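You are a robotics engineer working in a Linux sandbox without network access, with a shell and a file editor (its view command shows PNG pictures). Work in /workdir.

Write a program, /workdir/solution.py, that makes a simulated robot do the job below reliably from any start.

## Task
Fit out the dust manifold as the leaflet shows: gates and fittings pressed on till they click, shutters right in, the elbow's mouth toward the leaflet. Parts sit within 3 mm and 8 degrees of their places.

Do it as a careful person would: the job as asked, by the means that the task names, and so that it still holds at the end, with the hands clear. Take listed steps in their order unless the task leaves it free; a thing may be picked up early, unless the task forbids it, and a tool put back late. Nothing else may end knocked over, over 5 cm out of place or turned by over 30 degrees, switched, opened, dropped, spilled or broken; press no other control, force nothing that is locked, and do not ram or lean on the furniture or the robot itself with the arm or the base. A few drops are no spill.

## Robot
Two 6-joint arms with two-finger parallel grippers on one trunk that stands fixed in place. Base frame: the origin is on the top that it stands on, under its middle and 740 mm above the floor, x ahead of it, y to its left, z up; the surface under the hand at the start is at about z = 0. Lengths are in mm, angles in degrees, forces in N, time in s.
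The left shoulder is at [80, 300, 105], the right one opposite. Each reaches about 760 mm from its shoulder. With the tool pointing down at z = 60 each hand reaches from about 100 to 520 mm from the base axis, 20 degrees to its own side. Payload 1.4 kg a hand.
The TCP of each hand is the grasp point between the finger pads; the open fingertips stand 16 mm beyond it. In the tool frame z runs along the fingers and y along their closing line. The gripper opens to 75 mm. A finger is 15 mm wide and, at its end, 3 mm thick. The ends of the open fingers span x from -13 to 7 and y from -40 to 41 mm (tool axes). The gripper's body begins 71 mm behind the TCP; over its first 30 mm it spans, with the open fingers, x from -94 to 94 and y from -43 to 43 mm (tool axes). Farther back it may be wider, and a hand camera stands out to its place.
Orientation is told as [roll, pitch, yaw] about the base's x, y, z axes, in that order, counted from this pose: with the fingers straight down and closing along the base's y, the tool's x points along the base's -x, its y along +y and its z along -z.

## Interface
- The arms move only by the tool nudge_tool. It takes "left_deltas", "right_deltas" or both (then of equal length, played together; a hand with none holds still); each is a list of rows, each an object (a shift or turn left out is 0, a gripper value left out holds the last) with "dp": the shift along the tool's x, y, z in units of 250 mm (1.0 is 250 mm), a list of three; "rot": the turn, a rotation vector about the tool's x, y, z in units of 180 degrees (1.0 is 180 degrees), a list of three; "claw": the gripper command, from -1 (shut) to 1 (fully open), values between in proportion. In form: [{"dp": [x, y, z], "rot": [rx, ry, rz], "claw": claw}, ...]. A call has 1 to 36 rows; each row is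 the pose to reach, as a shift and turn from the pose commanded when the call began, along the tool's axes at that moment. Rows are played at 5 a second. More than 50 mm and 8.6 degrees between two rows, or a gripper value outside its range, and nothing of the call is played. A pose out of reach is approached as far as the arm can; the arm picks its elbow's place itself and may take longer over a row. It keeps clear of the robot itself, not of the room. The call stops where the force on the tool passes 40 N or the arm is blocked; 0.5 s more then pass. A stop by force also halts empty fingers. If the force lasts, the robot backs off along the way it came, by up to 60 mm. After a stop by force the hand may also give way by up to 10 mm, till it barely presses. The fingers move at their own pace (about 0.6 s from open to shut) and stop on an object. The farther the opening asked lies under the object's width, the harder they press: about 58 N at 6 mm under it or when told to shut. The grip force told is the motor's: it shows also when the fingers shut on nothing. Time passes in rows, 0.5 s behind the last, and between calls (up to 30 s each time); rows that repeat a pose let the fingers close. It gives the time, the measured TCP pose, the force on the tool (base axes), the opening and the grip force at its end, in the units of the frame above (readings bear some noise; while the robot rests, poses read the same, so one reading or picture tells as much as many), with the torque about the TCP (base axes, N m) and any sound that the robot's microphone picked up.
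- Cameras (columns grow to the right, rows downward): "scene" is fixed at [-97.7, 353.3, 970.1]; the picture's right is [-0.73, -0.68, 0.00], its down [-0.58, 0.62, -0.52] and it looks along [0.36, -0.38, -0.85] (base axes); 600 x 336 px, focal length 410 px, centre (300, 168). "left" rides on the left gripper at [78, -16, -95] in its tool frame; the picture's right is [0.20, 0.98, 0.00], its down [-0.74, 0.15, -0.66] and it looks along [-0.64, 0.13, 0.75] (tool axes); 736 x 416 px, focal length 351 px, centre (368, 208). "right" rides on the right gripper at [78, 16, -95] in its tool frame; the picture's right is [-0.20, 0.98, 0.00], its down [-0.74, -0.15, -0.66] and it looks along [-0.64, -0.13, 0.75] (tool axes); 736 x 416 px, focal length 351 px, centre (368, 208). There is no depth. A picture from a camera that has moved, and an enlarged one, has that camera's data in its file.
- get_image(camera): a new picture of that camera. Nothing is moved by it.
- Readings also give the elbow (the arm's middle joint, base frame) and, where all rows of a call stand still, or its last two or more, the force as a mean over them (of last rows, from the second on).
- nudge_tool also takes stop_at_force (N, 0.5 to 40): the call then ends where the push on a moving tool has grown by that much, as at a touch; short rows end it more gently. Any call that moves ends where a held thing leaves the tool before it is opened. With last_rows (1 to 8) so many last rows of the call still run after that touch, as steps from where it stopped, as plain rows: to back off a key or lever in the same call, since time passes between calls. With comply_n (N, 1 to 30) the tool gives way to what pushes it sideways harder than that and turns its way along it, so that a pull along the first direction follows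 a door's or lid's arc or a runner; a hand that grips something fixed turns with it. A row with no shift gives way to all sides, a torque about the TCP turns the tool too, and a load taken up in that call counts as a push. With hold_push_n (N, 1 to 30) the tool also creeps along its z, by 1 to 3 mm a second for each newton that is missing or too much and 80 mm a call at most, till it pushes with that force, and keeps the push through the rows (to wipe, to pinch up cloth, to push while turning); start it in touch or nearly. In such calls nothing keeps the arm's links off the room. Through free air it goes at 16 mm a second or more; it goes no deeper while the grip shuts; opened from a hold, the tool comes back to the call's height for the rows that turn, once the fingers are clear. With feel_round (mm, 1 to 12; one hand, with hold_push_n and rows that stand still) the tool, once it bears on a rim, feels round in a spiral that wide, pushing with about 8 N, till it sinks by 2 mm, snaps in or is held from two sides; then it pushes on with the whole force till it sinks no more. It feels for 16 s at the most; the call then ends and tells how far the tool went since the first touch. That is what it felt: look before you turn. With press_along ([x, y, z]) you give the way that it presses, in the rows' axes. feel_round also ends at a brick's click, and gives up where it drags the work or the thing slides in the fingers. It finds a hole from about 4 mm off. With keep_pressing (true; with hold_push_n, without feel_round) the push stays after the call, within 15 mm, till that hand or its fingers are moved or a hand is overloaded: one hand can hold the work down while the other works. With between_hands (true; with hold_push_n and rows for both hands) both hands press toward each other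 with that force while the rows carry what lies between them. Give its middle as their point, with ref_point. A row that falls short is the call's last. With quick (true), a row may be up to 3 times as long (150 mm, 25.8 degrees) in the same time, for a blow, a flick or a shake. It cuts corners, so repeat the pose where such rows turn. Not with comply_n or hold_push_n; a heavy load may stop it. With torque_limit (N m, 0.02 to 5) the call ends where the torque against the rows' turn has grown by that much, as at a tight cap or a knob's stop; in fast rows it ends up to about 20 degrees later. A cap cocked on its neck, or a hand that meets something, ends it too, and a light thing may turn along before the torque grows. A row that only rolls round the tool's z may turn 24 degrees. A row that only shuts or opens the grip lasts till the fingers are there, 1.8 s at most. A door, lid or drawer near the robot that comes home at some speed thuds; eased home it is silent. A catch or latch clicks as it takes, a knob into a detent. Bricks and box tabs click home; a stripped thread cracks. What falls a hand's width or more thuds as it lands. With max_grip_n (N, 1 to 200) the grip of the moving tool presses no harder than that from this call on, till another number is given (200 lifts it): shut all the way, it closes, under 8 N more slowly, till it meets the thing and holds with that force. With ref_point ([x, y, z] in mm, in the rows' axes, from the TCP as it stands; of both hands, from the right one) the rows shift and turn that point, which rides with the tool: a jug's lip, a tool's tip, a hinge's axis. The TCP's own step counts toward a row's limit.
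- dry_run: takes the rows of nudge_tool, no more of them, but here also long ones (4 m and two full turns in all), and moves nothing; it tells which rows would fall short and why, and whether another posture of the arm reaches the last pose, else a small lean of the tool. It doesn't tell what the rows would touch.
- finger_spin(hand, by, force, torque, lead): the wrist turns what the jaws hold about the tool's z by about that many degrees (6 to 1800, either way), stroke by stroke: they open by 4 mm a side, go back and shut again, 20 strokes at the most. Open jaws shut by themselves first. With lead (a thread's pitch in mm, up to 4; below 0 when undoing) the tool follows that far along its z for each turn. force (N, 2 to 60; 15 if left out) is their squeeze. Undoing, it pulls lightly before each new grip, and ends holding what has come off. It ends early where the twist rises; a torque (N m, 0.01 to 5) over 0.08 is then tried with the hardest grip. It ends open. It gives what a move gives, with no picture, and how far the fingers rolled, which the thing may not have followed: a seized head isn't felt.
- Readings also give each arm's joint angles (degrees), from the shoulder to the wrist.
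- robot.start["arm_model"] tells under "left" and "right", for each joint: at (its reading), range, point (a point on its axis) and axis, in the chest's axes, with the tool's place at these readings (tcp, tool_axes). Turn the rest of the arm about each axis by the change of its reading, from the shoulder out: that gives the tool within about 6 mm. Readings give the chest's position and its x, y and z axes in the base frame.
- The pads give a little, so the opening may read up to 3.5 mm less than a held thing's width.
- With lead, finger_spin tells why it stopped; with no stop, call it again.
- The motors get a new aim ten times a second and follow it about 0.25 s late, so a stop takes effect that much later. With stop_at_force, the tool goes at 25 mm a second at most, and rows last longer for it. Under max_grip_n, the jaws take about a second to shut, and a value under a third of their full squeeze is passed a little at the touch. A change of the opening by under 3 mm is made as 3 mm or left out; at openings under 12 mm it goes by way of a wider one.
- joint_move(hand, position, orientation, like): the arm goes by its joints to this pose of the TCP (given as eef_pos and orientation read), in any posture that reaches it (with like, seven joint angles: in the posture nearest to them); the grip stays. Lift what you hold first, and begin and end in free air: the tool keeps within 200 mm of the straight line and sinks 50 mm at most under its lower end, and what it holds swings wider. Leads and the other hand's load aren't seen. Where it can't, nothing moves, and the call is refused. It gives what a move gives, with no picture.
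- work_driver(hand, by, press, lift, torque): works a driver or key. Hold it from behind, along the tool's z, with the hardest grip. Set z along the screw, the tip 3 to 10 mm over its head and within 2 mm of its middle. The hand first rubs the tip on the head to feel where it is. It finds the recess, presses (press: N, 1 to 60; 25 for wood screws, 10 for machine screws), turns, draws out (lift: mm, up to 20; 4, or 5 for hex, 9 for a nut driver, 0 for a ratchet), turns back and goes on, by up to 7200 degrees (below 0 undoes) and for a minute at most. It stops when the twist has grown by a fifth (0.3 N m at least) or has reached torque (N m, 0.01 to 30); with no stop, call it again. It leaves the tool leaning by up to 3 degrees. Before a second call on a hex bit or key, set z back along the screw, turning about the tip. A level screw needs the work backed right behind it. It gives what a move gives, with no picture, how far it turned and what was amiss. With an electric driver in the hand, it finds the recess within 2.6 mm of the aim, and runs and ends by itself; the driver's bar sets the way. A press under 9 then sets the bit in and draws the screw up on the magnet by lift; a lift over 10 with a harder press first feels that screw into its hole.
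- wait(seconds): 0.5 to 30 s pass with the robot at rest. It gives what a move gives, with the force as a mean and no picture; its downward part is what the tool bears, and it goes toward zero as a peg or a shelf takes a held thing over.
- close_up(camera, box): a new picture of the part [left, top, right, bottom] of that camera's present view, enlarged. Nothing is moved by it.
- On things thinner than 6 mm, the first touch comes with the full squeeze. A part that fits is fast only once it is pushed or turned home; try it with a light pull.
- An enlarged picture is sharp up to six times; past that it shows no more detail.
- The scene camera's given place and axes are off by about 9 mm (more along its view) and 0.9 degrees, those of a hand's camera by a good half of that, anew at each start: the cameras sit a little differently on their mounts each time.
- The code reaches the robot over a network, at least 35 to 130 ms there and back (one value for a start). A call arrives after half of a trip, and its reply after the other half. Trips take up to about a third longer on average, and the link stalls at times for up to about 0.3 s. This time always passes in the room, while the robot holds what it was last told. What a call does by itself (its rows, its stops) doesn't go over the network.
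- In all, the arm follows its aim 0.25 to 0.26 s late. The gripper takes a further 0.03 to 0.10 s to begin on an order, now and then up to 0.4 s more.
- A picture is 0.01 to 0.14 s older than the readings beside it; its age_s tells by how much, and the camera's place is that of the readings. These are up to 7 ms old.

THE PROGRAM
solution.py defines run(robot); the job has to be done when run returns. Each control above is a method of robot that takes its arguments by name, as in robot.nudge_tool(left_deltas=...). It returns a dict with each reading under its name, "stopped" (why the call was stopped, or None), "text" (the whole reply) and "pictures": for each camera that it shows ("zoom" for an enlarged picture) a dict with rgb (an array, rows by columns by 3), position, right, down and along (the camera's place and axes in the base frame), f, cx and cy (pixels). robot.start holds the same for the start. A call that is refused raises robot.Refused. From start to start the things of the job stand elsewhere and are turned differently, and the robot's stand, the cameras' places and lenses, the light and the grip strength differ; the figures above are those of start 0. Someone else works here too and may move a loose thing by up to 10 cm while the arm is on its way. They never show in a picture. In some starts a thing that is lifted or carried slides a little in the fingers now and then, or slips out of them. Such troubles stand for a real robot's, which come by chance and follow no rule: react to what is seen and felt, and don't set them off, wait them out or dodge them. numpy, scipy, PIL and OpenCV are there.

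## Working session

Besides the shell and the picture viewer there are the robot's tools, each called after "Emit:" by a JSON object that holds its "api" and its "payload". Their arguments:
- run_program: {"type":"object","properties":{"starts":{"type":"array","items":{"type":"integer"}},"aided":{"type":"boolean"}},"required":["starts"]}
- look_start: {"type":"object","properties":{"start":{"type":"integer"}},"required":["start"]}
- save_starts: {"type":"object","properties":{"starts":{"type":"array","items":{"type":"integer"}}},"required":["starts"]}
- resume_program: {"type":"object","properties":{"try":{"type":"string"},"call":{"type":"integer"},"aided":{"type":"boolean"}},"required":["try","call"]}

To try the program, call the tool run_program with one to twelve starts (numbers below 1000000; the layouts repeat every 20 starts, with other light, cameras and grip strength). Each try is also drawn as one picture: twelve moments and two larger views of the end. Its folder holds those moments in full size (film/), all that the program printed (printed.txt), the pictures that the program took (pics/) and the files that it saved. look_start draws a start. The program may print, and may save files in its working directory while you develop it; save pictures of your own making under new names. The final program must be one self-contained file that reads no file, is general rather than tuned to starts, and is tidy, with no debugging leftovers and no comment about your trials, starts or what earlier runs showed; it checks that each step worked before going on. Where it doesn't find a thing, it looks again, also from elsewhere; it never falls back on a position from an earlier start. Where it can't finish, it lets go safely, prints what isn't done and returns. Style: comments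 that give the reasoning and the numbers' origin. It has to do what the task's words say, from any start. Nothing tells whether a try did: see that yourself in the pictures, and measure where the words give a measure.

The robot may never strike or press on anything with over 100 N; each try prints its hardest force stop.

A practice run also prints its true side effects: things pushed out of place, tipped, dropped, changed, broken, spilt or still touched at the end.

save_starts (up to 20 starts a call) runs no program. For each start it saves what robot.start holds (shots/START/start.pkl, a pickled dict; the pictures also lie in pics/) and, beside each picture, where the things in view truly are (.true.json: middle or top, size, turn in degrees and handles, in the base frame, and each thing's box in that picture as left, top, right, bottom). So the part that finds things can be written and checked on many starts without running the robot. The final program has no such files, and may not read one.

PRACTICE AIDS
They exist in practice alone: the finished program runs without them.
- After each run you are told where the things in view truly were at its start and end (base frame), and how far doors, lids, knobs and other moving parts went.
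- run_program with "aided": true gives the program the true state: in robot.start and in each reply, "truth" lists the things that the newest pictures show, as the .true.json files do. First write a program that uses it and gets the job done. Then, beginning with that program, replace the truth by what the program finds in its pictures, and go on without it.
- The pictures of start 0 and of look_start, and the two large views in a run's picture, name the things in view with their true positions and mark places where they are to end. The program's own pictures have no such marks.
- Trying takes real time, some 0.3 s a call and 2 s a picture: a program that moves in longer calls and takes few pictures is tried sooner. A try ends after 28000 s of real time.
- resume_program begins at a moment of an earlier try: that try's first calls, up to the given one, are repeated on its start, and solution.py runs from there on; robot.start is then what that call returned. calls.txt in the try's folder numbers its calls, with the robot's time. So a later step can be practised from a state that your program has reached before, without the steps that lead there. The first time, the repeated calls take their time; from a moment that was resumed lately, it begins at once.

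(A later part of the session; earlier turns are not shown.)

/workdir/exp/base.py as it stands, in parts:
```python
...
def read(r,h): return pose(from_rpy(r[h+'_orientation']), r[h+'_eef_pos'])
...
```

Emit:
{"api": "run_program", "payload": {"starts": [0,7,8,9,10,11,12,13,14,15,16,17], "aided": true}}

```text
start 0: the program ran to its end; ended at 1382 s after 716 calls; force stops 0; side effects: none; picture: runs/019_start0/film.png
truly, at the start (base frame, mm): gate shutter middle [188.0, -39.0, 10.0], turned -106.0 degrees; gate shutter middle [143.0, -113.0, 10.0], turned -89.0 degrees; gate shutter middle [287.0, 322.0, 10.0], turned -50.0 degrees; gate shutter middle [263.0, -348.0, 10.0], turned -163.0 degrees; red blast gate middle [300.0, -145.0, 25.0], turned 83.0 degrees; black elbow middle [436.0, 252.0, 23.0], turned -33.0 degrees; yellow blast gate middle [287.0, 23.0, 25.0], turned 131.0 degrees; grey reducer middle [487.0, -432.0, 21.0], turned 97.0 degrees; green blast gate middle [181.0, -231.0, 25.0], turned -157.0 degrees; ribbed hose cuff middle [575.0, 190.0, 27.0], turned -176.0 degrees; blue blast gate middle [293.0, 116.0, 25.0], turned -78.0 degrees; blanking cap middle [420.0, -344.0, 12.0], turned -159.0 degrees; leaflet middle [611.0, -88.0, 133.0], turned -90.0 degrees; model slat middle [296.0, 559.0, 5.0], turned 0.0 degrees; pointed infill middle [450.0, -596.0, 10.0], turned 0.0 degrees; under bar middle [388.0, -690.0, 10.0], turned 0.0 degrees
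truly, at the end (base frame, mm): gate shutter middle [408.0, -55.0, 88.0], turned -90.0 degrees; gate shutter middle [408.0, -235.0, 88.0], turned -90.0 degrees; gate shutter middle [408.0, 35.0, 88.0], turned -90.0 degrees; gate shutter middle [408.0, -145.0, 88.0], turned -90.0 degrees; red blast gate middle [420.0, 35.0, 82.0], turned -90.0 degrees; black elbow middle [430.0, 35.0, 126.0], turned -90.0 degrees; yellow blast gate middle [420.0, -55.0, 82.0], turned -90.0 degrees; grey reducer middle [420.0, -55.0, 120.0], turned -133.0 degrees; green blast gate middle [420.0, -145.0, 82.0], turned -90.0 degrees; ribbed hose cuff middle [420.0, -145.0, 116.0], turned -150.0 degrees; blue blast gate middle [420.0, -235.0, 82.0], turned -90.0 degrees; blanking cap middle [420.0, -235.0, 101.0], turned 128.0 degrees; model slat middle [296.0, 559.0, 5.0], turned 0.0 degrees; pointed infill middle [330.0, -596.0, 10.0], turned 0.0 degrees; pointed infill middle [450.0, -596.0, 10.0], turned 0.0 degrees; under bar middle [388.0, -646.0, 10.0], turned 0.0 degrees
  [526] stopped: stopped in row 23 (left hand): the arm was blocked; the commanded pose is now the measured one
solution.py:811: RuntimeWarning: invalid value encountered in divide
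  kernel = (inside / max(inside.sum(), 1) - fringe / fringe.sum()).astype(np.float32) / 2
done [] 716 1381.6 1449 148

start 7: the program ran to its end; ended at 1339 s after 690 calls; force stops 0; side effects: none; picture: runs/019_start7/film.png
truly, at the start (base frame, mm): gate shutter middle [348.0, -28.0, 10.0], turned -62.0 degrees; gate shutter middle [271.0, -195.0, 10.0], turned 18.0 degrees; gate shutter middle [218.0, 307.0, 10.0], turned 60.0 degrees; gate shutter middle [303.0, -312.0, 10.0], turned -89.0 degrees; red blast gate middle [392.0, -138.0, 25.0], turned -17.0 degrees; black elbow middle [523.0, 284.0, 23.0], turned 153.0 degrees; yellow blast gate middle [370.0, 91.0, 25.0], turned 97.0 degrees; grey reducer middle [574.0, -320.0, 21.0], turned -137.0 degrees; green blast gate middle [407.0, -331.0, 25.0], turned -26.0 degrees; ribbed hose cuff middle [354.0, 255.0, 27.0], turned -64.0 degrees; blue blast gate middle [206.0, 108.0, 25.0], turned -54.0 degrees; blanking cap middle [443.0, -444.0, 12.0], turned 38.0 degrees; pointed infill middle [380.0, -546.0, 10.0], turned 0.0 degrees; pointed infill middle [500.0, -546.0, 10.0], turned 0.0 degrees; under bar middle [438.0, -596.0, 10.0], turned 0.0 degrees; leaflet middle [656.0, -45.0, 133.0], turned -88.0 degrees
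truly, at the end (base frame, mm): gate shutter middle [458.0, -185.0, 88.0], turned -90.0 degrees; gate shutter middle [458.0, -95.0, 88.0], turned -90.0 degrees; gate shutter middle [458.0, -5.0, 88.0], turned -90.0 degrees; gate shutter middle [458.0, 85.0, 88.0], turned -90.0 degrees; red blast gate middle [470.0, 85.0, 82.0], turned -90.0 degrees; black elbow middle [480.0, 85.0, 126.0], turned -90.0 degrees; yellow blast gate middle [470.0, -5.0, 82.0], turned -90.0 degrees; grey reducer middle [470.0, -5.0, 120.0], turned -109.0 degrees; green blast gate middle [470.0, -95.0, 82.0], turned -90.0 degrees; ribbed hose cuff middle [470.0, -95.0, 116.0], turned -145.0 degrees; blue blast gate middle [470.0, -185.0, 82.0], turned -90.0 degrees; blanking cap middle [470.0, -185.0, 101.0], turned 23.0 degrees; pointed infill middle [380.0, -546.0, 10.0], turned 0.0 degrees; under bar middle [438.0, -596.0, 10.0], turned 0.0 degrees; halved infill middle [265.0, -630.0, 10.0], turned -90.0 degrees; pointed infill middle [500.0, -546.0, 10.0], turned 0.0 degrees
done [] 690 1339.4 1420 143

start 8: the program ran to its end; ended at 1478 s after 754 calls; force stops 0; side effects: none; picture: runs/019_start8/film.png
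truly, at the start (base frame, mm): gate shutter middle [205.0, -62.0, 10.0], turned -81.0 degrees; gate shutter middle [165.0, -158.0, 10.0], turned 80.0 degrees; gate shutter middle [126.0, 201.0, 10.0], turned -179.0 degrees; gate shutter middle [320.0, -381.0, 10.0], turned -133.0 degrees; red blast gate middle [312.0, -258.0, 25.0], turned -160.0 degrees; black elbow middle [436.0, 211.0, 23.0], turned -109.0 degrees; yellow blast gate middle [232.0, 25.0, 25.0], turned -107.0 degrees; grey reducer middle [166.0, -269.0, 21.0], turned 39.0 degrees; green blast gate middle [446.0, -387.0, 25.0], turned -62.0 degrees; ribbed hose cuff middle [330.0, 283.0, 27.0], turned 65.0 degrees; blue blast gate middle [336.0, 98.0, 25.0], turned 45.0 degrees; blanking cap middle [245.0, -488.0, 12.0], turned -50.0 degrees; leaflet middle [612.0, -118.0, 133.0], turned -88.0 degrees; pointed infill middle [450.0, -596.0, 10.0], turned 0.0 degrees; pointed infill middle [330.0, -596.0, 10.0], turned 0.0 degrees; under bar middle [388.0, -646.0, 10.0], turned 0.0 degrees
truly, at the end (base frame, mm): gate shutter middle [408.0, -145.0, 88.0], turned -90.0 degrees; gate shutter middle [408.0, -55.0, 88.0], turned -90.0 degrees; gate shutter middle [408.0, -235.0, 88.0], turned -90.0 degrees; red blast gate middle [420.0, 35.0, 82.0], turned -90.0 degrees; black elbow middle [430.0, 35.0, 126.0], turned -89.0 degrees; yellow blast gate middle [420.0, -55.0, 82.0], turned -90.0 degrees; grey reducer middle [420.0, -55.0, 120.0], turned 170.0 degrees; green blast gate middle [420.0, -145.0, 82.0], turned -90.0 degrees; ribbed hose cuff middle [420.0, -145.0, 116.0], turned 141.0 degrees; blue blast gate middle [420.0, -235.0, 82.0], turned -90.0 degrees; blanking cap middle [420.0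, -235.0, 101.0], turned -64.0 degrees; pointed infill middle [330.0, -596.0, 10.0], turned 0.0 degrees; pointed infill middle [450.0, -596.0, 10.0], turned 0.0 degrees; under bar middle [388.0, -646.0, 10.0], turned 0.0 degrees; halved infill middle [215.0, -680.0, 10.0], turned -90.0 degrees; under bar middle [388.0, -690.0, 10.0], turned 0.0 degrees
[501] Setback: the left arm finds no way.
[525] Setback: the right arm cannot reach along a straight line.
  [594] left hand out of reach, approached as far as the arm can: row 1 (row 1: the arm would meet the other arm; short by 18.0 mm and 1.0 degrees)
[594] Setback: the left arm was stopped: left hand out of reach, approached as far as the arm can.
  [595] left hand out of reach, approached as far as the arm can: row 1 (row 1: the arm would meet the other arm; short by 11.0 mm and 0.0 degrees)
  [597] left hand out of reach, approached as far as the arm can: row 1 (row 1: the arm would meet the other arm; short by 11.0 mm and 1.0 degrees)
[597] Setback: the left arm was stopped: left hand out of reach, approached as far as the arm can.
  [598] left hand out of reach, approached as far as the arm can: row 1 (row 1: the arm would meet the other arm; short by 12.0 mm and 0.0 degrees)
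solution.py:811: RuntimeWarning: invalid value encountered in divide
  kernel = (inside / max(inside.sum(), 1) - fringe / fringe.sum()).astype(np.float32) / 2
done [] 754 1477.5 1495 162

start 9: the program ran to its end; ended at 1495 s after 737 calls; force stops 0; side effects: none; picture: runs/019_start9/film.png
truly, at the start (base frame, mm): gate shutter middle [256.0, -73.0, 10.0], turned -89.0 degrees; gate shutter middle [252.0, -138.0, 10.0], turned -88.0 degrees; gate shutter middle [291.0, 239.0, 10.0], turned 154.0 degrees; gate shutter middle [349.0, -445.0, 10.0], turned -121.0 degrees; red blast gate middle [386.0, -185.0, 25.0], turned 126.0 degrees; black elbow middle [524.0, 261.0, 23.0], turned 78.0 degrees; yellow blast gate middle [267.0, 22.0, 25.0], turned 17.0 degrees; grey reducer middle [584.0, -507.0, 21.0], turned -76.0 degrees; green blast gate middle [435.0, -357.0, 25.0], turned -90.0 degrees; ribbed hose cuff middle [380.0, 260.0, 27.0], turned -32.0 degrees; blue blast gate middle [330.0, 123.0, 25.0], turned -54.0 degrees; blanking cap middle [326.0, -310.0, 12.0], turned -72.0 degrees; model slat middle [346.0, 559.0, 5.0], turned 0.0 degrees; model slat middle [354.0, 606.0, 5.0], turned 0.0 degrees; pointed infill middle [500.0, -596.0, 10.0], turned 0.0 degrees; leaflet middle [648.0, -53.0, 133.0], turned -86.0 degrees
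truly, at the end (base frame, mm): gate shutter middle [458.0, -235.0, 88.0], turned -90.0 degrees; gate shutter middle [458.0, 35.0, 88.0], turned -91.0 degrees; gate shutter middle [458.0, -55.0, 88.0], turned -90.0 degrees; gate shutter middle [458.0, -145.0, 88.0], turned -90.0 degrees; red blast gate middle [470.0, 35.0, 82.0], turned -90.0 degrees; black elbow middle [480.0, 35.0, 126.0], turned -90.0 degrees; yellow blast gate middle [470.0, -55.0, 82.0], turned -90.0 degrees; grey reducer middle [470.0, -55.0, 120.0], turned 130.0 degrees; green blast gate middle [470.0, -145.0, 82.0], turned -90.0 degrees; ribbed hose cuff middle [470.0, -145.0, 116.0], turned -104.0 degrees; blue blast gate middle [470.0, -235.0, 82.0], turned -90.0 degrees; blanking cap middle [470.0, -235.0, 101.0], turned 18.0 degrees; model slat middle [346.0, 559.0, 5.0], turned 0.0 degrees; model slat middle [354.0, 606.0, 5.0], turned 0.0 degrees; pointed infill middle [380.0, -596.0, 10.0], turned 0.0 degrees; forked post middle [180.0, 611.0, 10.0], turned 0.0 degrees
  [516] stopped: stopped in row 24 (left hand): the arm was blocked; the commanded pose is now the measured one
  [517] stopped: stopped in row 24 (left hand): the arm was blocked; the commanded pose is now the measured one
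[553] Setback: the grey reducer is not where it was.
done [] 737 1495.2 1538 170

start 10: the program ran to its end; ended at 867 s after 437 calls; force stops 0; side effects: none; picture: runs/019_start10/film.png
truly, at the start (base frame, mm): gate shutter middle [237.0, 38.0, 10.0], turned -75.0 degrees; gate shutter middle [343.0, -4.0, 10.0], turned -107.0 degrees; gate shutter middle [231.0, 289.0, 10.0], turned -11.0 degrees; gate shutter middle [146.0, -204.0, 10.0], turned -63.0 degrees; red blast gate middle [334.0, -121.0, 25.0], turned -151.0 degrees; black elbow middle [449.0, 268.0, 23.0], turned -86.0 degrees; yellow blast gate middle [300.0, 127.0, 25.0], turned -72.0 degrees; grey reducer middle [215.0, -300.0, 21.0], turned 106.0 degrees; green blast gate middle [362.0, -215.0, 25.0], turned -8.0 degrees; ribbed hose cuff middle [236.0, 386.0, 27.0], turned 166.0 degrees; blue blast gate middle [336.0, 266.0, 25.0], turned 142.0 degrees; blanking cap middle [454.0, -275.0, 12.0], turned 11.0 degrees; pointed infill middle [380.0, -496.0, 10.0], turned 0.0 degrees; pointed infill middle [500.0, -496.0, 10.0], turned 0.0 degrees; under bar middle [438.0, -546.0, 10.0], turned 0.0 degrees; under bar middle [438.0, -590.0, 10.0], turned 0.0 degrees
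truly, at the end (base frame, mm): gate shutter middle [458.0, -135.0, 88.0], turned -90.0 degrees; gate shutter middle [458.0, 135.0, 88.0], turned -90.0 degrees; gate shutter middle [458.0, -45.0, 88.0], turned -90.0 degrees; gate shutter middle [146.0, -204.0, 10.0], turned -63.0 degrees; red blast gate middle [470.0, 135.0, 82.0], turned -90.0 degrees; black elbow middle [449.0, 268.0, 23.0], turned -86.0 degrees; yellow blast gate middle [470.0, 45.0, 82.0], turned -90.0 degrees; grey reducer middle [215.0, -300.0, 21.0], turned 106.0 degrees; green blast gate middle [470.0, -45.0, 82.0], turned -90.0 degrees; ribbed hose cuff middle [236.0, 386.0, 27.0], turned 166.0 degrees; blue blast gate middle [470.0, -135.0, 82.0], turned -90.0 degrees; blanking cap middle [454.0, -275.0, 12.0], turned 11.0 degrees; pointed infill middle [380.0, -496.0, 10.0], turned 0.0 degrees; halved infill middle [265.0, -580.0, 10.0], turned -90.0 degrees; under bar middle [438.0, -546.0, 10.0], turned 0.0 degrees; pointed infill middle [500.0, -496.0, 10.0], turned 0.0 degrees
[106] Setback: the yellow gate is not where it was.
[368] Setback: no way is found to take the steel shutter.
[373] Setback: no way is found to take the steel shutter.
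[376] Setback: no way is found to take the steel shutter.
[378] Setback: no way is found to take the steel shutter.
[380] Setback: no way is found to take the steel shutter.
[382] Setback: no way is found to take the steel shutter.
[384] Setback: no way is found to take the steel shutter.
[387] Setback: no way is found to take the steel shutter.
[390] Setback: no way is found to take the steel shutter.
[393] Setback: no way is found to take the steel shutter.
[396] Setback: no way is found to take the steel shutter.
[399] Setback: no way is found to take the steel shutter.
[402] Setback: no way is found to take the steel shutter.
[405] Setback: no way is found to take the steel shutter.
[408] Setback: no way is found to take the steel shutter.
[410] Setback: no way is found to take the steel shutter.
[413] Setback: no way is found to take the steel shutter.
[416] Setback: no way is found to take the steel shutter.
[419] Setback: no way is found to take the steel shutter.
[422] Setback: no way is found to take the steel shutter.
[424] Setback: no way is found to take the steel shutter.
[427] Setback: no way is found to take the steel shutter.
[430] Setback: no way is found to take the steel shutter.
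[433] Setback: no way is found to take the steel shutter.
[435] Setback: no way is found to take the steel shutter.
done ['steel shutter', 'black elbow', 'grey reducer', 'orange cuff', 'white cap'] 437 866.6 991 128

start 11: the program ran to its end; ended at 1341 s after 680 calls; force stops 0; side effects: none; picture: runs/019_start11/film.png
truly, at the start (base frame, mm): gate shutter middle [277.0, 72.0, 10.0], turned -89.0 degrees; gate shutter middle [319.0, 3.0, 10.0], turned -89.0 degrees; gate shutter middle [280.0, 399.0, 10.0], turned -132.0 degrees; gate shutter middle [224.0, -312.0, 10.0], turned -151.0 degrees; red blast gate middle [371.0, -119.0, 25.0], turned 65.0 degrees; black elbow middle [464.0, 477.0, 23.0], turned 43.0 degrees; yellow blast gate middle [297.0, 198.0, 25.0], turned -85.0 degrees; grey reducer middle [425.0, -357.0, 21.0], turned 46.0 degrees; green blast gate middle [527.0, -227.0, 25.0], turned -3.0 degrees; ribbed hose cuff middle [317.0, 285.0, 27.0], turned 138.0 degrees; blue blast gate middle [474.0, 313.0, 25.0], turned -123.0 degrees; blanking cap middle [271.0, -131.0, 12.0], turned -12.0 degrees; pointed infill middle [380.0, -446.0, 10.0], turned 0.0 degrees; pointed infill middle [500.0, -446.0, 10.0], turned 0.0 degrees; under bar middle [438.0, -496.0, 10.0], turned 0.0 degrees; under bar middle [438.0, -540.0, 10.0], turned 0.0 degrees
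truly, at the end (base frame, mm): gate shutter middle [458.0, 95.0, 88.0], turned -90.0 degrees; gate shutter middle [458.0, 185.0, 88.0], turned -90.0 degrees; gate shutter middle [458.0, 5.0, 88.0], turned -90.0 degrees; gate shutter middle [458.0, -85.0, 88.0], turned -90.0 degrees; red blast gate middle [470.0, 185.0, 82.0], turned -90.0 degrees; black elbow middle [480.0, 185.0, 126.0], turned -89.0 degrees; yellow blast gate middle [470.0, 95.0, 82.0], turned -89.0 degrees; grey reducer middle [470.0, 95.0, 120.0], turned 55.0 degrees; green blast gate middle [470.0, 5.0, 82.0], turned -90.0 degrees; ribbed hose cuff middle [470.0, 5.0, 116.0], turned 173.0 degrees; blue blast gate middle [470.0, -85.0, 82.0], turned -90.0 degrees; blanking cap middle [470.0, -85.0, 101.0], turned -83.0 degrees; halved infill middle [265.0, -530.0, 10.0], turned -90.0 degrees; pointed infill middle [380.0, -446.0, 10.0], turned 0.0 degrees; under bar middle [438.0, -496.0, 10.0], turned 0.0 degrees; under bar middle [438.0, -540.0, 10.0], turned 0.0 degrees
[496] Setback: the fingers missed the grey reducer.
solution.py:811: RuntimeWarning: invalid value encountered in divide
  kernel = (inside / max(inside.sum(), 1) - fringe / fringe.sum()).astype(np.float32) / 2
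done [] 680 1341.3 1409 152

start 12: the program ran to its end; ended at 1420 s after 743 calls; force stops 0; side effects: none; picture: runs/019_start12/film.png
truly, at the start (base frame, mm): gate shutter middle [161.0, -152.0, 10.0], turned -108.0 degrees; gate shutter middle [300.0, -170.0, 10.0], turned -93.0 degrees; gate shutter middle [280.0, 281.0, 10.0], turned 23.0 degrees; gate shutter middle [157.0, -490.0, 10.0], turned 88.0 degrees; red blast gate middle [335.0, -292.0, 25.0], turned 82.0 degrees; black elbow middle [564.0, 111.0, 23.0], turned 9.0 degrees; yellow blast gate middle [337.0, -43.0, 25.0], turned -167.0 degrees; grey reducer middle [295.0, -424.0, 21.0], turned 122.0 degrees; green blast gate middle [437.0, -410.0, 25.0], turned -87.0 degrees; ribbed hose cuff middle [155.0, 62.0, 27.0], turned -36.0 degrees; blue blast gate middle [375.0, 97.0, 25.0], turned -90.0 degrees; blanking cap middle [560.0, -495.0, 12.0], turned -167.0 degrees; model slat middle [346.0, 509.0, 5.0], turned 0.0 degrees; leaflet middle [641.0, -218.0, 133.0], turned -91.0 degrees; model slat middle [354.0, 556.0, 5.0], turned 0.0 degrees; model slat middle [342.0, 603.0, 5.0], turned 0.0 degrees
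truly, at the end (base frame, mm): gate shutter middle [458.0, -285.0, 88.0], turned -89.0 degrees; gate shutter middle [458.0, -195.0, 88.0], turned -90.0 degrees; gate shutter middle [458.0, -105.0, 88.0], turned -90.0 degrees; gate shutter middle [458.0, -15.0, 88.0], turned -90.0 degrees; red blast gate middle [470.0, -15.0, 82.0], turned -90.0 degrees; black elbow middle [480.0, -15.0, 126.0], turned -89.0 degrees; yellow blast gate middle [470.0, -105.0, 82.0], turned -90.0 degrees; grey reducer middle [470.0, -105.0, 120.0], turned -136.0 degrees; green blast gate middle [470.0, -195.0, 82.0], turned -90.0 degrees; ribbed hose cuff middle [470.0, -195.0, 116.0], turned -124.0 degrees; blue blast gate middle [470.0, -285.0, 82.0], turned -90.0 degrees; blanking cap middle [470.0, -285.0, 101.0], turned -168.0 degrees; model slat middle [346.0, 509.0, 5.0], turned 0.0 degrees; model slat middle [354.0, 556.0, 5.0], turned 0.0 degrees; model slat middle [342.0, 603.0, 5.0], turned 0.0 degrees; pointed infill middle [380.0, -646.0, 10.0], turned 0.0 degrees
solution.py:811: RuntimeWarning: invalid value encountered in divide
  kernel = (inside / max(inside.sum(), 1) - fringe / fringe.sum()).astype(np.float32) / 2
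done [] 743 1419.9 1517 155

start 13: the program ran to its end; ended at 1380 s after 660 calls; force stops 0; side effects: none; picture: runs/019_start13/film.png
truly, at the start (base frame, mm): gate shutter middle [323.0, -64.0, 10.0], turned -123.0 degrees; gate shutter middle [280.0, -142.0, 10.0], turned -90.0 degrees; gate shutter middle [226.0, 195.0, 10.0], turned -60.0 degrees; gate shutter middle [237.0, -390.0, 10.0], turned -55.0 degrees; red blast gate middle [268.0, -216.0, 25.0], turned -82.0 degrees; black elbow middle [560.0, 176.0, 23.0], turned 165.0 degrees; yellow blast gate middle [343.0, 40.0, 25.0], turned -92.0 degrees; green blast gate middle [376.0, -329.0, 25.0], turned 62.0 degrees; ribbed hose cuff middle [436.0, 257.0, 27.0], turned -164.0 degrees; blue blast gate middle [323.0, 125.0, 25.0], turned -76.0 degrees; blanking cap middle [578.0, -455.0, 12.0], turned -109.0 degrees; leaflet middle [658.0, -154.0, 133.0], turned -92.0 degrees; model slat middle [346.0, 559.0, 5.0], turned 0.0 degrees; model slat middle [354.0, 606.0, 5.0], turned 0.0 degrees; pointed infill middle [500.0, -596.0, 10.0], turned 0.0 degrees; under bar middle [438.0, -646.0, 10.0], turned 0.0 degrees
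truly, at the end (base frame, mm): gate shutter middle [458.0, -145.0, 88.0], turned -90.0 degrees; gate shutter middle [458.0, -55.0, 88.0], turned -90.0 degrees; gate shutter middle [458.0, -235.0, 88.0], turned -90.0 degrees; gate shutter middle [458.0, 35.0, 88.0], turned -90.0 degrees; red blast gate middle [470.0, 35.0, 82.0], turned -90.0 degrees; black elbow middle [480.0, 35.0, 126.0], turned -90.0 degrees; yellow blast gate middle [470.0, -55.0, 82.0], turned -90.0 degrees; grey reducer middle [470.0, -55.0, 120.0], turned -168.0 degrees; green blast gate middle [470.0, -145.0, 82.0], turned -89.0 degrees; ribbed hose cuff middle [470.0, -145.0, 116.0], turned -164.0 degrees; blue blast gate middle [470.0, -235.0, 82.0], turned -90.0 degrees; blanking cap middle [470.0, -235.0, 101.0], turned -106.0 degrees; model slat middle [346.0, 559.0, 5.0], turned 0.0 degrees; pointed infill middle [380.0, -596.0, 10.0], turned 0.0 degrees; model slat middle [354.0, 606.0, 5.0], turned 0.0 degrees; pointed infill middle [500.0, -596.0, 10.0], turned 0.0 degrees
  [494] stopped: stopped in row 24 (left hand): the arm was blocked; the commanded pose is now the measured one
  [516] left hand out of reach, approached as far as the arm can: row 6 (row 6: the arm would meet the robot's body; short by 16.0 mm and 6.0 degrees)
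[516] Setback: the left arm was stopped: left hand out of reach, approached as far as the arm can.
  [609] stopped: stopped in row 18 (right hand): the held thing left the tool; the commanded pose is now the measured one
  [609] heard: thud
[609] Setback: the right arm was stopped: stopped in row 18 (right hand): the held thing left the tool; the commanded pose is now the measured one.
done [] 660 1379.7 1433 154

start 14: the program ran to its end; ended at 1384 s after 705 calls; force stops 0; side effects: none; picture: runs/019_start14/film.png
truly, at the start (base frame, mm): gate shutter middle [310.0, -59.0, 10.0], turned -58.0 degrees; gate shutter middle [267.0, -145.0, 10.0], turned -80.0 degrees; gate shutter middle [197.0, 227.0, 10.0], turned 14.0 degrees; gate shutter middle [198.0, -424.0, 10.0], turned -72.0 degrees; red blast gate middle [292.0, -234.0, 25.0], turned -117.0 degrees; black elbow middle [488.0, 309.0, 23.0], turned 65.0 degrees; yellow blast gate middle [326.0, 30.0, 25.0], turned 174.0 degrees; grey reducer middle [303.0, -416.0, 21.0], turned -87.0 degrees; green blast gate middle [405.0, -394.0, 25.0], turned -107.0 degrees; ribbed hose cuff middle [477.0, 202.0, 27.0], turned -160.0 degrees; blue blast gate middle [355.0, 146.0, 25.0], turned -39.0 degrees; blanking cap middle [580.0, -397.0, 12.0], turned -120.0 degrees; model slat middle [346.0, 559.0, 5.0], turned 0.0 degrees; pointed infill middle [380.0, -596.0, 10.0], turned 0.0 degrees; leaflet middle [669.0, -100.0, 133.0], turned -90.0 degrees; model slat middle [354.0, 606.0, 5.0], turned 0.0 degrees
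truly, at the end (base frame, mm): gate shutter middle [458.0, -235.0, 88.0], turned -90.0 degrees; gate shutter middle [458.0, -145.0, 88.0], turned -90.0 degrees; gate shutter middle [457.0, -55.0, 88.0], turned -91.0 degrees; gate shutter middle [458.0, 35.0, 88.0], turned -91.0 degrees; red blast gate middle [470.0, 35.0, 82.0], turned -91.0 degrees; black elbow middle [480.0, 35.0, 126.0], turned -90.0 degrees; yellow blast gate middle [470.0, -55.0, 82.0], turned -90.0 degrees; grey reducer middle [470.0, -55.0, 120.0], turned 164.0 degrees; green blast gate middle [470.0, -145.0, 82.0], turned -90.0 degrees; ribbed hose cuff middle [470.0, -145.0, 116.0], turned 140.0 degrees; blue blast gate middle [470.0, -235.0, 82.0], turned -90.0 degrees; blanking cap middle [470.0, -235.0, 101.0], turned -123.0 degrees; pointed infill middle [380.0, -596.0, 10.0], turned 0.0 degrees; halved infill middle [265.0, -680.0, 10.0], turned -90.0 degrees; under bar middle [438.0, -646.0, 10.0], turned 0.0 degrees; pointed infill middle [500.0, -596.0, 10.0], turned 0.0 degrees
  [475] stopped: stopped in row 15 (left hand): the arm was blocked; the commanded pose is now the measured one
  [476] stopped: stopped in row 21 (left hand): the arm was blocked; the commanded pose is now the measured one
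  [477] stopped: stopped in row 27 (left hand): the arm was blocked; the commanded pose is now the measured one
  [478] stopped: stopped in row 27 (left hand): the arm was blocked; the commanded pose is now the measured one
  [479] stopped: stopped in row 30 (left hand): the arm was blocked; the commanded pose is now the measured one
[479] Setback: the left arm was stopped: stopped in row 30 (left hand): the arm was blocked; the commanded pose is now the measured one.
done [] 705 1383.7 1462 139

start 15: the program ran to its end; ended at 1876 s after 983 calls; force stops 0; side effects: none; picture: runs/019_start15/film.png
truly, at the start (base frame, mm): gate shutter middle [250.0, 147.0, 10.0], turned -124.0 degrees; gate shutter middle [313.0, -18.0, 10.0], turned -78.0 degrees; gate shutter middle [312.0, 476.0, 10.0], turned -118.0 degrees; gate shutter middle [239.0, -214.0, 10.0], turned -46.0 degrees; black elbow middle [497.0, 391.0, 23.0], turned 146.0 degrees; yellow blast gate middle [383.0, 84.0, 25.0], turned -65.0 degrees; grey reducer middle [504.0, -295.0, 21.0], turned 141.0 degrees; green blast gate middle [379.0, -242.0, 25.0], turned -137.0 degrees; ribbed hose cuff middle [248.0, 235.0, 27.0], turned 120.0 degrees; blue blast gate middle [339.0, 294.0, 25.0], turned -78.0 degrees; blanking cap middle [196.0, -10.0, 12.0], turned -73.0 degrees; pointed infill middle [380.0, -446.0, 10.0], turned 0.0 degrees; pointed infill middle [500.0, -446.0, 10.0], turned 0.0 degrees; under bar middle [438.0, -496.0, 10.0], turned 0.0 degrees; under bar middle [438.0, -540.0, 10.0], turned 0.0 degrees; halved infill middle [265.0, -530.0, 10.0], turned -90.0 degrees
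truly, at the end (base frame, mm): gate shutter middle [458.0, 5.0, 88.0], turned -89.0 degrees; gate shutter middle [458.0, 95.0, 88.0], turned -90.0 degrees; gate shutter middle [458.0, 185.0, 88.0], turned -90.0 degrees; gate shutter middle [458.0, -85.0, 88.0], turned -90.0 degrees; red blast gate middle [470.0, 185.0, 82.0], turned -90.0 degrees; black elbow middle [480.0, 185.0, 126.0], turned -89.0 degrees; yellow blast gate middle [470.0, 95.0, 82.0], turned -90.0 degrees; grey reducer middle [470.0, 95.0, 120.0], turned 176.0 degrees; green blast gate middle [470.0, 5.0, 82.0], turned -90.0 degrees; ribbed hose cuff middle [470.0, 5.0, 116.0], turned 27.0 degrees; blue blast gate middle [470.0, -85.0, 82.0], turned -90.0 degrees; blanking cap middle [470.0, -85.0, 101.0], turned -163.0 degrees; pointed infill middle [380.0, -446.0, 10.0], turned 0.0 degrees; halved infill middle [265.0, -530.0, 10.0], turned -90.0 degrees; under bar middle [438.0, -496.0, 10.0], turned 0.0 degrees; under bar middle [438.0, -540.0, 10.0], turned 0.0 degrees
[316] Setback: the steel shutter does not go into its seat.
[586] Setback: the steel shutter does not go into its seat.
  [613] stopped: stopped in row 4 (right hand): the held thing left the tool; the commanded pose is now the measured one
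[613] Setback: the right arm was stopped: stopped in row 4 (right hand): the held thing left the tool; the commanded pose is now the measured one.
  [751] stopped: stopped in row 32 (left hand): the arm was blocked; the commanded pose is now the measured one
  [752] stopped: stopped in row 22 (left hand): the arm was blocked; the commanded pose is now the measured one
  [753] stopped: stopped in row 25 (left hand): the arm was blocked; the commanded pose is now the measured one
  [753] heard: pop
  [754] stopped: stopped in row 26 (left hand): the arm was blocked; the commanded pose is now the measured one
The green gate has come off.
[754] Setback: the orange cuff did not click.
  [839] stopped: stopped in row 33 (left hand): the arm was blocked; the commanded pose is now the measured one
done [] 983 1876.4 1889 170

start 16: the program ran to its end; ended at 1668 s after 863 calls; force stops 0; side effects: none; picture: runs/019_start16/film.png
truly, at the start (base frame, mm): gate shutter middle [254.0, -187.0, 10.0], turned -96.0 degrees; gate shutter middle [250.0, -340.0, 10.0], turned -80.0 degrees; gate shutter middle [146.0, 18.0, 10.0], turned 95.0 degrees; gate shutter middle [267.0, -640.0, 10.0], turned 154.0 degrees; red blast gate middle [378.0, -280.0, 25.0], turned 168.0 degrees; black elbow middle [511.0, 126.0, 23.0], turned -64.0 degrees; yellow blast gate middle [388.0, -116.0, 25.0], turned 101.0 degrees; grey reducer middle [635.0, -623.0, 21.0], turned -70.0 degrees; green blast gate middle [270.0, -490.0, 25.0], turned -69.0 degrees; ribbed hose cuff middle [132.0, 141.0, 27.0], turned 61.0 degrees; blue blast gate middle [227.0, -106.0, 25.0], turned -69.0 degrees; blanking cap middle [55.0, -459.0, 12.0], turned 32.0 degrees; model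 slat middle [346.0, 409.0, 5.0], turned 0.0 degrees; model slat middle [354.0, 456.0, 5.0], turned 0.0 degrees; model slat middle [342.0, 503.0, 5.0], turned 0.0 degrees; leaflet middle [656.0, -259.0, 133.0], turned -87.0 degrees
truly, at the end (base frame, mm): gate shutter middle [458.0, -205.0, 88.0], turned -90.0 degrees; gate shutter middle [458.0, -385.0, 88.0], turned -90.0 degrees; gate shutter middle [458.0, -115.0, 88.0], turned -90.0 degrees; red blast gate middle [470.0, -115.0, 82.0], turned -90.0 degrees; black elbow middle [480.0, -115.0, 126.0], turned -91.0 degrees; yellow blast gate middle [470.0, -205.0, 82.0], turned -90.0 degrees; grey reducer middle [635.0, -623.0, 21.0], turned -70.0 degrees; ribbed hose cuff middle [470.0, -295.0, 116.0], turned -28.0 degrees; blue blast gate middle [470.0, -385.0, 82.0], turned -90.0 degrees; blanking cap middle [470.0, -385.0, 101.0], turned 97.0 degrees; model slat middle [346.0, 409.0, 5.0], turned 0.0 degrees; model slat middle [354.0, 456.0, 5.0], turned 0.0 degrees; model slat middle [342.0, 503.0, 5.0], turned 0.0 degrees; forked post middle [180.0, 461.0, 10.0], turned 0.0 degrees; pointed infill middle [380.0, -746.0, 10.0], turned 0.0 degrees
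  [282] stopped: stopped in row 3 (right hand): the held thing left the tool; the commanded pose is now the measured one
[282] Setback: the right arm was stopped: stopped in row 3 (right hand): the held thing left the tool; the commanded pose is now the measured one.
[400] Setback: the steel shutter does not go into its seat.
  [544] stopped: stopped in row 5 (right hand): the held thing left the tool; the commanded pose is now the measured one
  [544] heard: thud
[544] Setback: the right arm was stopped: stopped in row 5 (right hand): the held thing left the tool; the commanded pose is now the measured one.
[784] Setback: no way is found to take the grey reducer.
[788] Setback: no way is found to take the grey reducer.
[794] Setback: no way is found to take the grey reducer.
[797] Setback: no way is found to take the grey reducer.
[802] Setback: no way is found to take the grey reducer.
[805] Setback: no way is found to take the grey reducer.
[809] Setback: no way is found to take the grey reducer.
[812] Setback: no way is found to take the grey reducer.
[814] Setback: no way is found to take the grey reducer.
[816] Setback: no way is found to take the grey reducer.
[818] Setback: no way is found to take the grey reducer.
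[820] Setback: no way is found to take the grey reducer.
[823] Setback: no way is found to take the grey reducer.
[827] Setback: no way is found to take the grey reducer.
[830] Setback: no way is found to take the grey reducer.
[832] Setback: no way is found to take the grey reducer.
[840] Setback: no way is found to take the grey reducer.
[844] Setback: no way is found to take the grey reducer.
[847] Setback: no way is found to take the grey reducer.
[850] Setback: no way is found to take the grey reducer.
[853] Setback: no way is found to take the grey reducer.
[857] Setback: no way is found to take the grey reducer.
[860] Setback: no way is found to take the grey reducer.
done ['grey reducer'] 863 1667.7 1646 178

start 17: the program ran to its end; ended at 1896 s after 983 calls; force stops 0; side effects: none; picture: runs/019_start17/film.png
truly, at the start (base frame, mm): gate shutter middle [276.0, -70.0, 10.0], turned -90.0 degrees; gate shutter middle [206.0, -226.0, 10.0], turned -131.0 degrees; gate shutter middle [304.0, 186.0, 10.0], turned 160.0 degrees; gate shutter middle [175.0, -451.0, 10.0], turned 155.0 degrees; red blast gate middle [321.0, -240.0, 25.0], turned 82.0 degrees; black elbow middle [447.0, 176.0, 23.0], turned 57.0 degrees; yellow blast gate middle [384.0, -67.0, 25.0], turned -149.0 degrees; grey reducer middle [306.0, -566.0, 21.0], turned -117.0 degrees; green blast gate middle [321.0, -372.0, 25.0], turned -160.0 degrees; ribbed hose cuff middle [145.0, -38.0, 27.0], turned 19.0 degrees; blue blast gate middle [330.0, 58.0, 25.0], turned 65.0 degrees; blanking cap middle [465.0, -439.0, 12.0], turned -180.0 degrees; model slat middle [346.0, 509.0, 5.0], turned 0.0 degrees; model slat middle [354.0, 556.0, 5.0], turned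 0.0 degrees; leaflet middle [652.0, -139.0, 133.0], turned -94.0 degrees; pointed infill middle [380.0, -646.0, 10.0], turned 0.0 degrees
truly, at the end (base frame, mm): gate shutter middle [458.0, -285.0, 88.0], turned -90.0 degrees; gate shutter middle [458.0, -15.0, 88.0], turned -91.0 degrees; gate shutter middle [458.0, -195.0, 88.0], turned -90.0 degrees; gate shutter middle [458.0, -105.0, 88.0], turned -90.0 degrees; red blast gate middle [470.0, -15.0, 82.0], turned -91.0 degrees; black elbow middle [480.0, -15.0, 126.0], turned -91.0 degrees; green blast gate middle [470.0, -195.0, 82.0], turned -91.0 degrees; ribbed hose cuff middle [470.0, -195.0, 116.0], turned -68.0 degrees; blue blast gate middle [470.0, -285.0, 82.0], turned -90.0 degrees; blanking cap middle [470.0, -285.0, 101.0], turned 135.0 degrees; model slat middle [346.0, 509.0, 5.0], turned 0.0 degrees; model slat middle [354.0, 556.0, 5.0], turned 0.0 degrees; pointed infill middle [380.0, -646.0, 10.0], turned 0.0 degrees; halved infill middle [265.0, -730.0, 10.0], turned -90.0 degrees; pointed infill middle [500.0, -646.0, 10.0], turned 0.0 degrees; under bar middle [438.0, -696.0, 10.0], turned 0.0 degrees
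  [264] stopped: stopped in row 5 (right hand): the held thing left the tool; the commanded pose is now the measured one
[264] Setback: the right arm was stopped: stopped in row 5 (right hand): the held thing left the tool; the commanded pose is now the measured one.
  [461] stopped: stopped in row 10 (right hand): the held thing left the tool; the commanded pose is now the measured one
  [461] heard: thud
[461] Setback: the right arm was stopped: stopped in row 10 (right hand): the held thing left the tool; the commanded pose is now the measured one.
[511] Setback: the fingers missed the steel shutter.
[550] Setback: the steel shutter is not where it was.
[568] Setback: the fingers missed the steel shutter.
  [834] stopped: stopped in row 5 (right hand): the held thing left the tool; the commanded pose is now the measured one
[834] Setback: the right arm was stopped: stopped in row 5 (right hand): the held thing left the tool; the commanded pose is now the measured one.
[855] Setback: the fingers missed the black elbow.
done [] 983 1895.5 1865 212
```

```bash
cd /workdir && ls runs/019_start17 | tr '\n' ' '; echo; cat > tmp/press.py <<'E'
import re,glob,sys
for f in sorted(glob.glob(f'/workdir/runs/{sys.argv[1]}*/debug.txt')):
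    blocks=open(f).read().split('== ')
    for b in blocks:
        P=[l for l in b.split('\n') if 'pressed' in l]
        if any('lag [0. 0. 0. 0. 0. 0.]' in l or 'pop' in l for l in P) or len(P)>4 or 'blocked' in b:
            print(f.split('/')[3],b.split('\n')[0][:90])
            for l in [l for l in b.split('\n') if 'entered' in l][-1:]+P: print('   ',re.sub(' +',' ',l)[:150])
E
python3 tmp/press.py 019; grep -h "pressed" runs/019*/debug.txt | grep snap | awk '{print $2}' | sort -n | uniq -c | tr '\n' ' '
```

```text
calls.txt debug.txt film film.png log.pkl pics printed.txt solution.py 
019_start0 orange cuff left lean 45 width 49.0 to green [ 420.17 -150.47   89.1     0.      0.     29
     entered [ 0.06 0.05 4.67 0.12 -0.17 0.1 ] F [ 1.7 -2.3 -0.3] lag [ 0.27 -2.51 1.49 -1.72 -0.66 0.72]
     pressed 12 [-1.02 0.06 2.3 -0.47 -0.2 0.09] F [ 1.3 -3.3 8.4] lag [ 0.34 2.67 3.48 8.39 -1.08 0.61] 
     pressed 19 [-0.98 0.58 -0.11 0.88 0.11 0.24] F [-0.4 -1. -0.4] lag [0. 0. 0. 0. 0. 0.] snap
019_start13 orange cuff left lean 45 width 49.0 to green [ 467.65 -143.64   89.1     0.      0.      0
     entered [ 0.05 -0.14 4.36 -0.23 0.15 0.04] F [ 2.4 -2.5 0. ] lag [-0.36 -2.2 0.64 -1.48 -0.39 0.62]
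     pressed 12 [-0.4 -1.12 1.99 -0.23 -0.44 -0.21] F [ 1.8 -3.1 9.3] lag [-0.21 2.86 3.26 8.55 0.76 -0.7 ] 
     pressed 19 [ 0.05 0.84 -1.14 0.21 0.9 0.18] F [ 1.1 -1.6 1. ] lag [0. 0. 0. 0. 0. 0.] snap
019_start14 orange cuff left lean 45 width 49.0 to green [ 472.97 -139.69   89.1     0.      0.    -74
     entered [ 1.53 -0.58 7.1 1.26 -0.03 -0.63] F [0.3 1.2 1.5] lag [-0.31 1.38 0.82 -1.04 0.35 -0.5 ]
     pressed 12 [ 2.95 2.07 5.3 0.23 -1.59 -0.04] F [ 1.2 -0.1 0.3] lag [0. 0. 0. 0. 0. 0.] 
     pressed 19 [ 3.37 -0.55 3.83 0.51 -0.4 -0.13] F [ 0.5 -0.9 1.9] lag [0. 0. 0. 0. 0. 0.] 
     pressed 25 [-1.53 -1.66 3.91 -0.34 -1.33 -0.45] F [0.3 0.2 0.3] lag [0. 0. 0. 0. 0. 0.] 
     pressed 31 [ 2.85 -0.74 -0.07 1. -0.06 -0.27] F [ 3.2 -3.4 2.3] lag [0. 0. 0. 0. 0. 0.] 
019_start15 orange cuff left lean 30 width 49.0 to green [467.34  12.78  89.1    0.     0.   -73.92]
     entered [ 3.88 3.66 7.01 0.84 -0.87 -1.05] F [-0.7 0.6 4.7] lag [ 0.57 2.03 -0.12 0.49 -0.19 0.2 ]
     pressed 12 [ 6.39 2.13 6.87 0.84 -1.27 -0.3 ] F [-2.8 1.3 15.5] lag [-0.25 5.88 3.42 9.08 0.35 1.66] 
     pressed 19 [ 6.13 2.4 0.25 0.28 -0.92 0.03] F [-3.9 0.7 20.8] lag [ 0.88 7.46 4.99 13.71 0.05 1.41] 
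     pressed 25 [ 3.85 5. 4.7 0.94 -1.7 0.57] F [1.5 0.2 1.1] lag [0. 0. 0. 0. 0. 0.] 
     pressed 31 [ 4.92 1.91 2.58 0.24 -0.29 0.1 ] F [-0.1 -1.2 2.3] lag [0. 0. 0. 0. 0. 0.] 
     pressed 36 [ 6.2 4.2 1.93 0.21 -1.65 -0.05] F [-1.7 1.3 7.9] lag [0. 0. 0. 0. 0. 0.] pop
     pressed 41 [ 5.63 2.81 0.95 0.52 -1.18 0.04] F [-1.3 1.2 6.9] lag [0. 0. 0. 0. 0. 0.] pop
019_start15 orange cuff left lean 30 width 49.0 to green [467.34  12.78  89.1    0.     0.   -88.92]
     entered [ 1.27 2.42 5.33 0.57 -0.5 -0.24] F [ 1.1 -2.5 0. ] lag [ 0.4 -2.04 1.2 -1.05 -0.34 -0.53]
     pressed 12 [ 4.61 1.86 -0.93 0.8 -0.59 0.46] F [-0.7 0.5 14. ] lag [-0.29 5.09 3.68 6.93 0.01 0.63] 
     pressed 19 [ 3.74 1.91 -1.03 0.17 -0.87 -0.38] F [ 3.1 -3.6 7.9] lag [ 0.44 3.69 3.32 11.64 -0.64 -0.7 ] 
     pressed 25 [ 5.37 0.62 -1.67 0.5 -0.32 -0.52] F [ 4. -2.4 15.7] lag [-0.27 5.54 4.75 14.93 -0.03 -0.64] 
     pressed 31 [ 2.39 1.91 -4.37 -0.46 -0.55 -0.24] F [0.9 0.6 4.2] lag [0. 0. 0. 0. 0. 0.] snap
019_start9 orange cuff left lean 45 width 49.0 to green [ 467.   -142.9    89.1     0.      0.    -74
     entered [-0.42 0.2 2.56 0.42 0.68 -0.78] F [ 3.4 -4. 1. ] lag [ 0.37 -2.51 1.19 -1.58 0.73 -0.77]
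     pressed 12 [ 1.1 -1.26 1.63 -0.08 -0.77 -0.07] F [ 2.1 -2.5 10.4] lag [0.36 3.21 2.66 9.6 0.73 0.58] 
     pressed 19 [-0.22 -0.63 -0.09 -0.42 0.57 -0.2 ] F [-0.7 0.2 3.5] lag [0. 0. 0. 0. 0. 0.] 
     pressed 25 [ 0.53 -2.79 -1.6 0.08 -0.36 -0.36] F [ 2.2 -1.8 0.1] lag [0. 0. 0. 0. 0. 0.] snap
      6 12      51 19      27 25       8 31 
```

```bash
cd /workdir; ls; wc -l s/*.py d/*.py; cat build.sh; ls runs | tail -30
```

```text
__pycache__
build.sh
d
dl.py
dump.py
ed.py
exp
lib.py
mont.py
pics
res.py
runs
s
sh.py
shots
solution.py
src
start0
tmp
   190 s/10_geometry.py
    83 s/20_mesh.py
    64 s/30_gripper.py
   156 s/35_things.py
   193 s/40_vision.py
    66 s/45_manifold.py
   101 s/47_parts.py
   295 s/50_arm.py
   168 s/60_table.py
   192 s/70_scout.py
   138 s/80_plan.py
   256 s/85_work.py
    53 s/90_run.py
     2 d/blob.py
    75 d/dev.py
    21 d/dry.py
     0 d/fake.py
    32 d/fric.py
    16 d/full.py
    13 d/go.py
    17 d/survey.py
  2131 total
#!/bin/bash
# usage: build.sh [dev files...]   (no args: final build)
cd /workdir
cat s/*.py > solution.py
for f in "$@"; do cat d/$f.py >> solution.py; done
python3 -m py_compile solution.py && wc solution.py
013_start5
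013_start6
013_start7
013_start8
013_start9
014_start1
015_start1
016_start1
017_start1
017_start2
017_start3
017_start4
018_start1
018_start2
018_start3
018_start4
018_start5
018_start6
019_start0
019_start10
019_start11
019_start12
019_start13
019_start14
019_start15
019_start16
019_start17
019_start7
019_start8
019_start9
```

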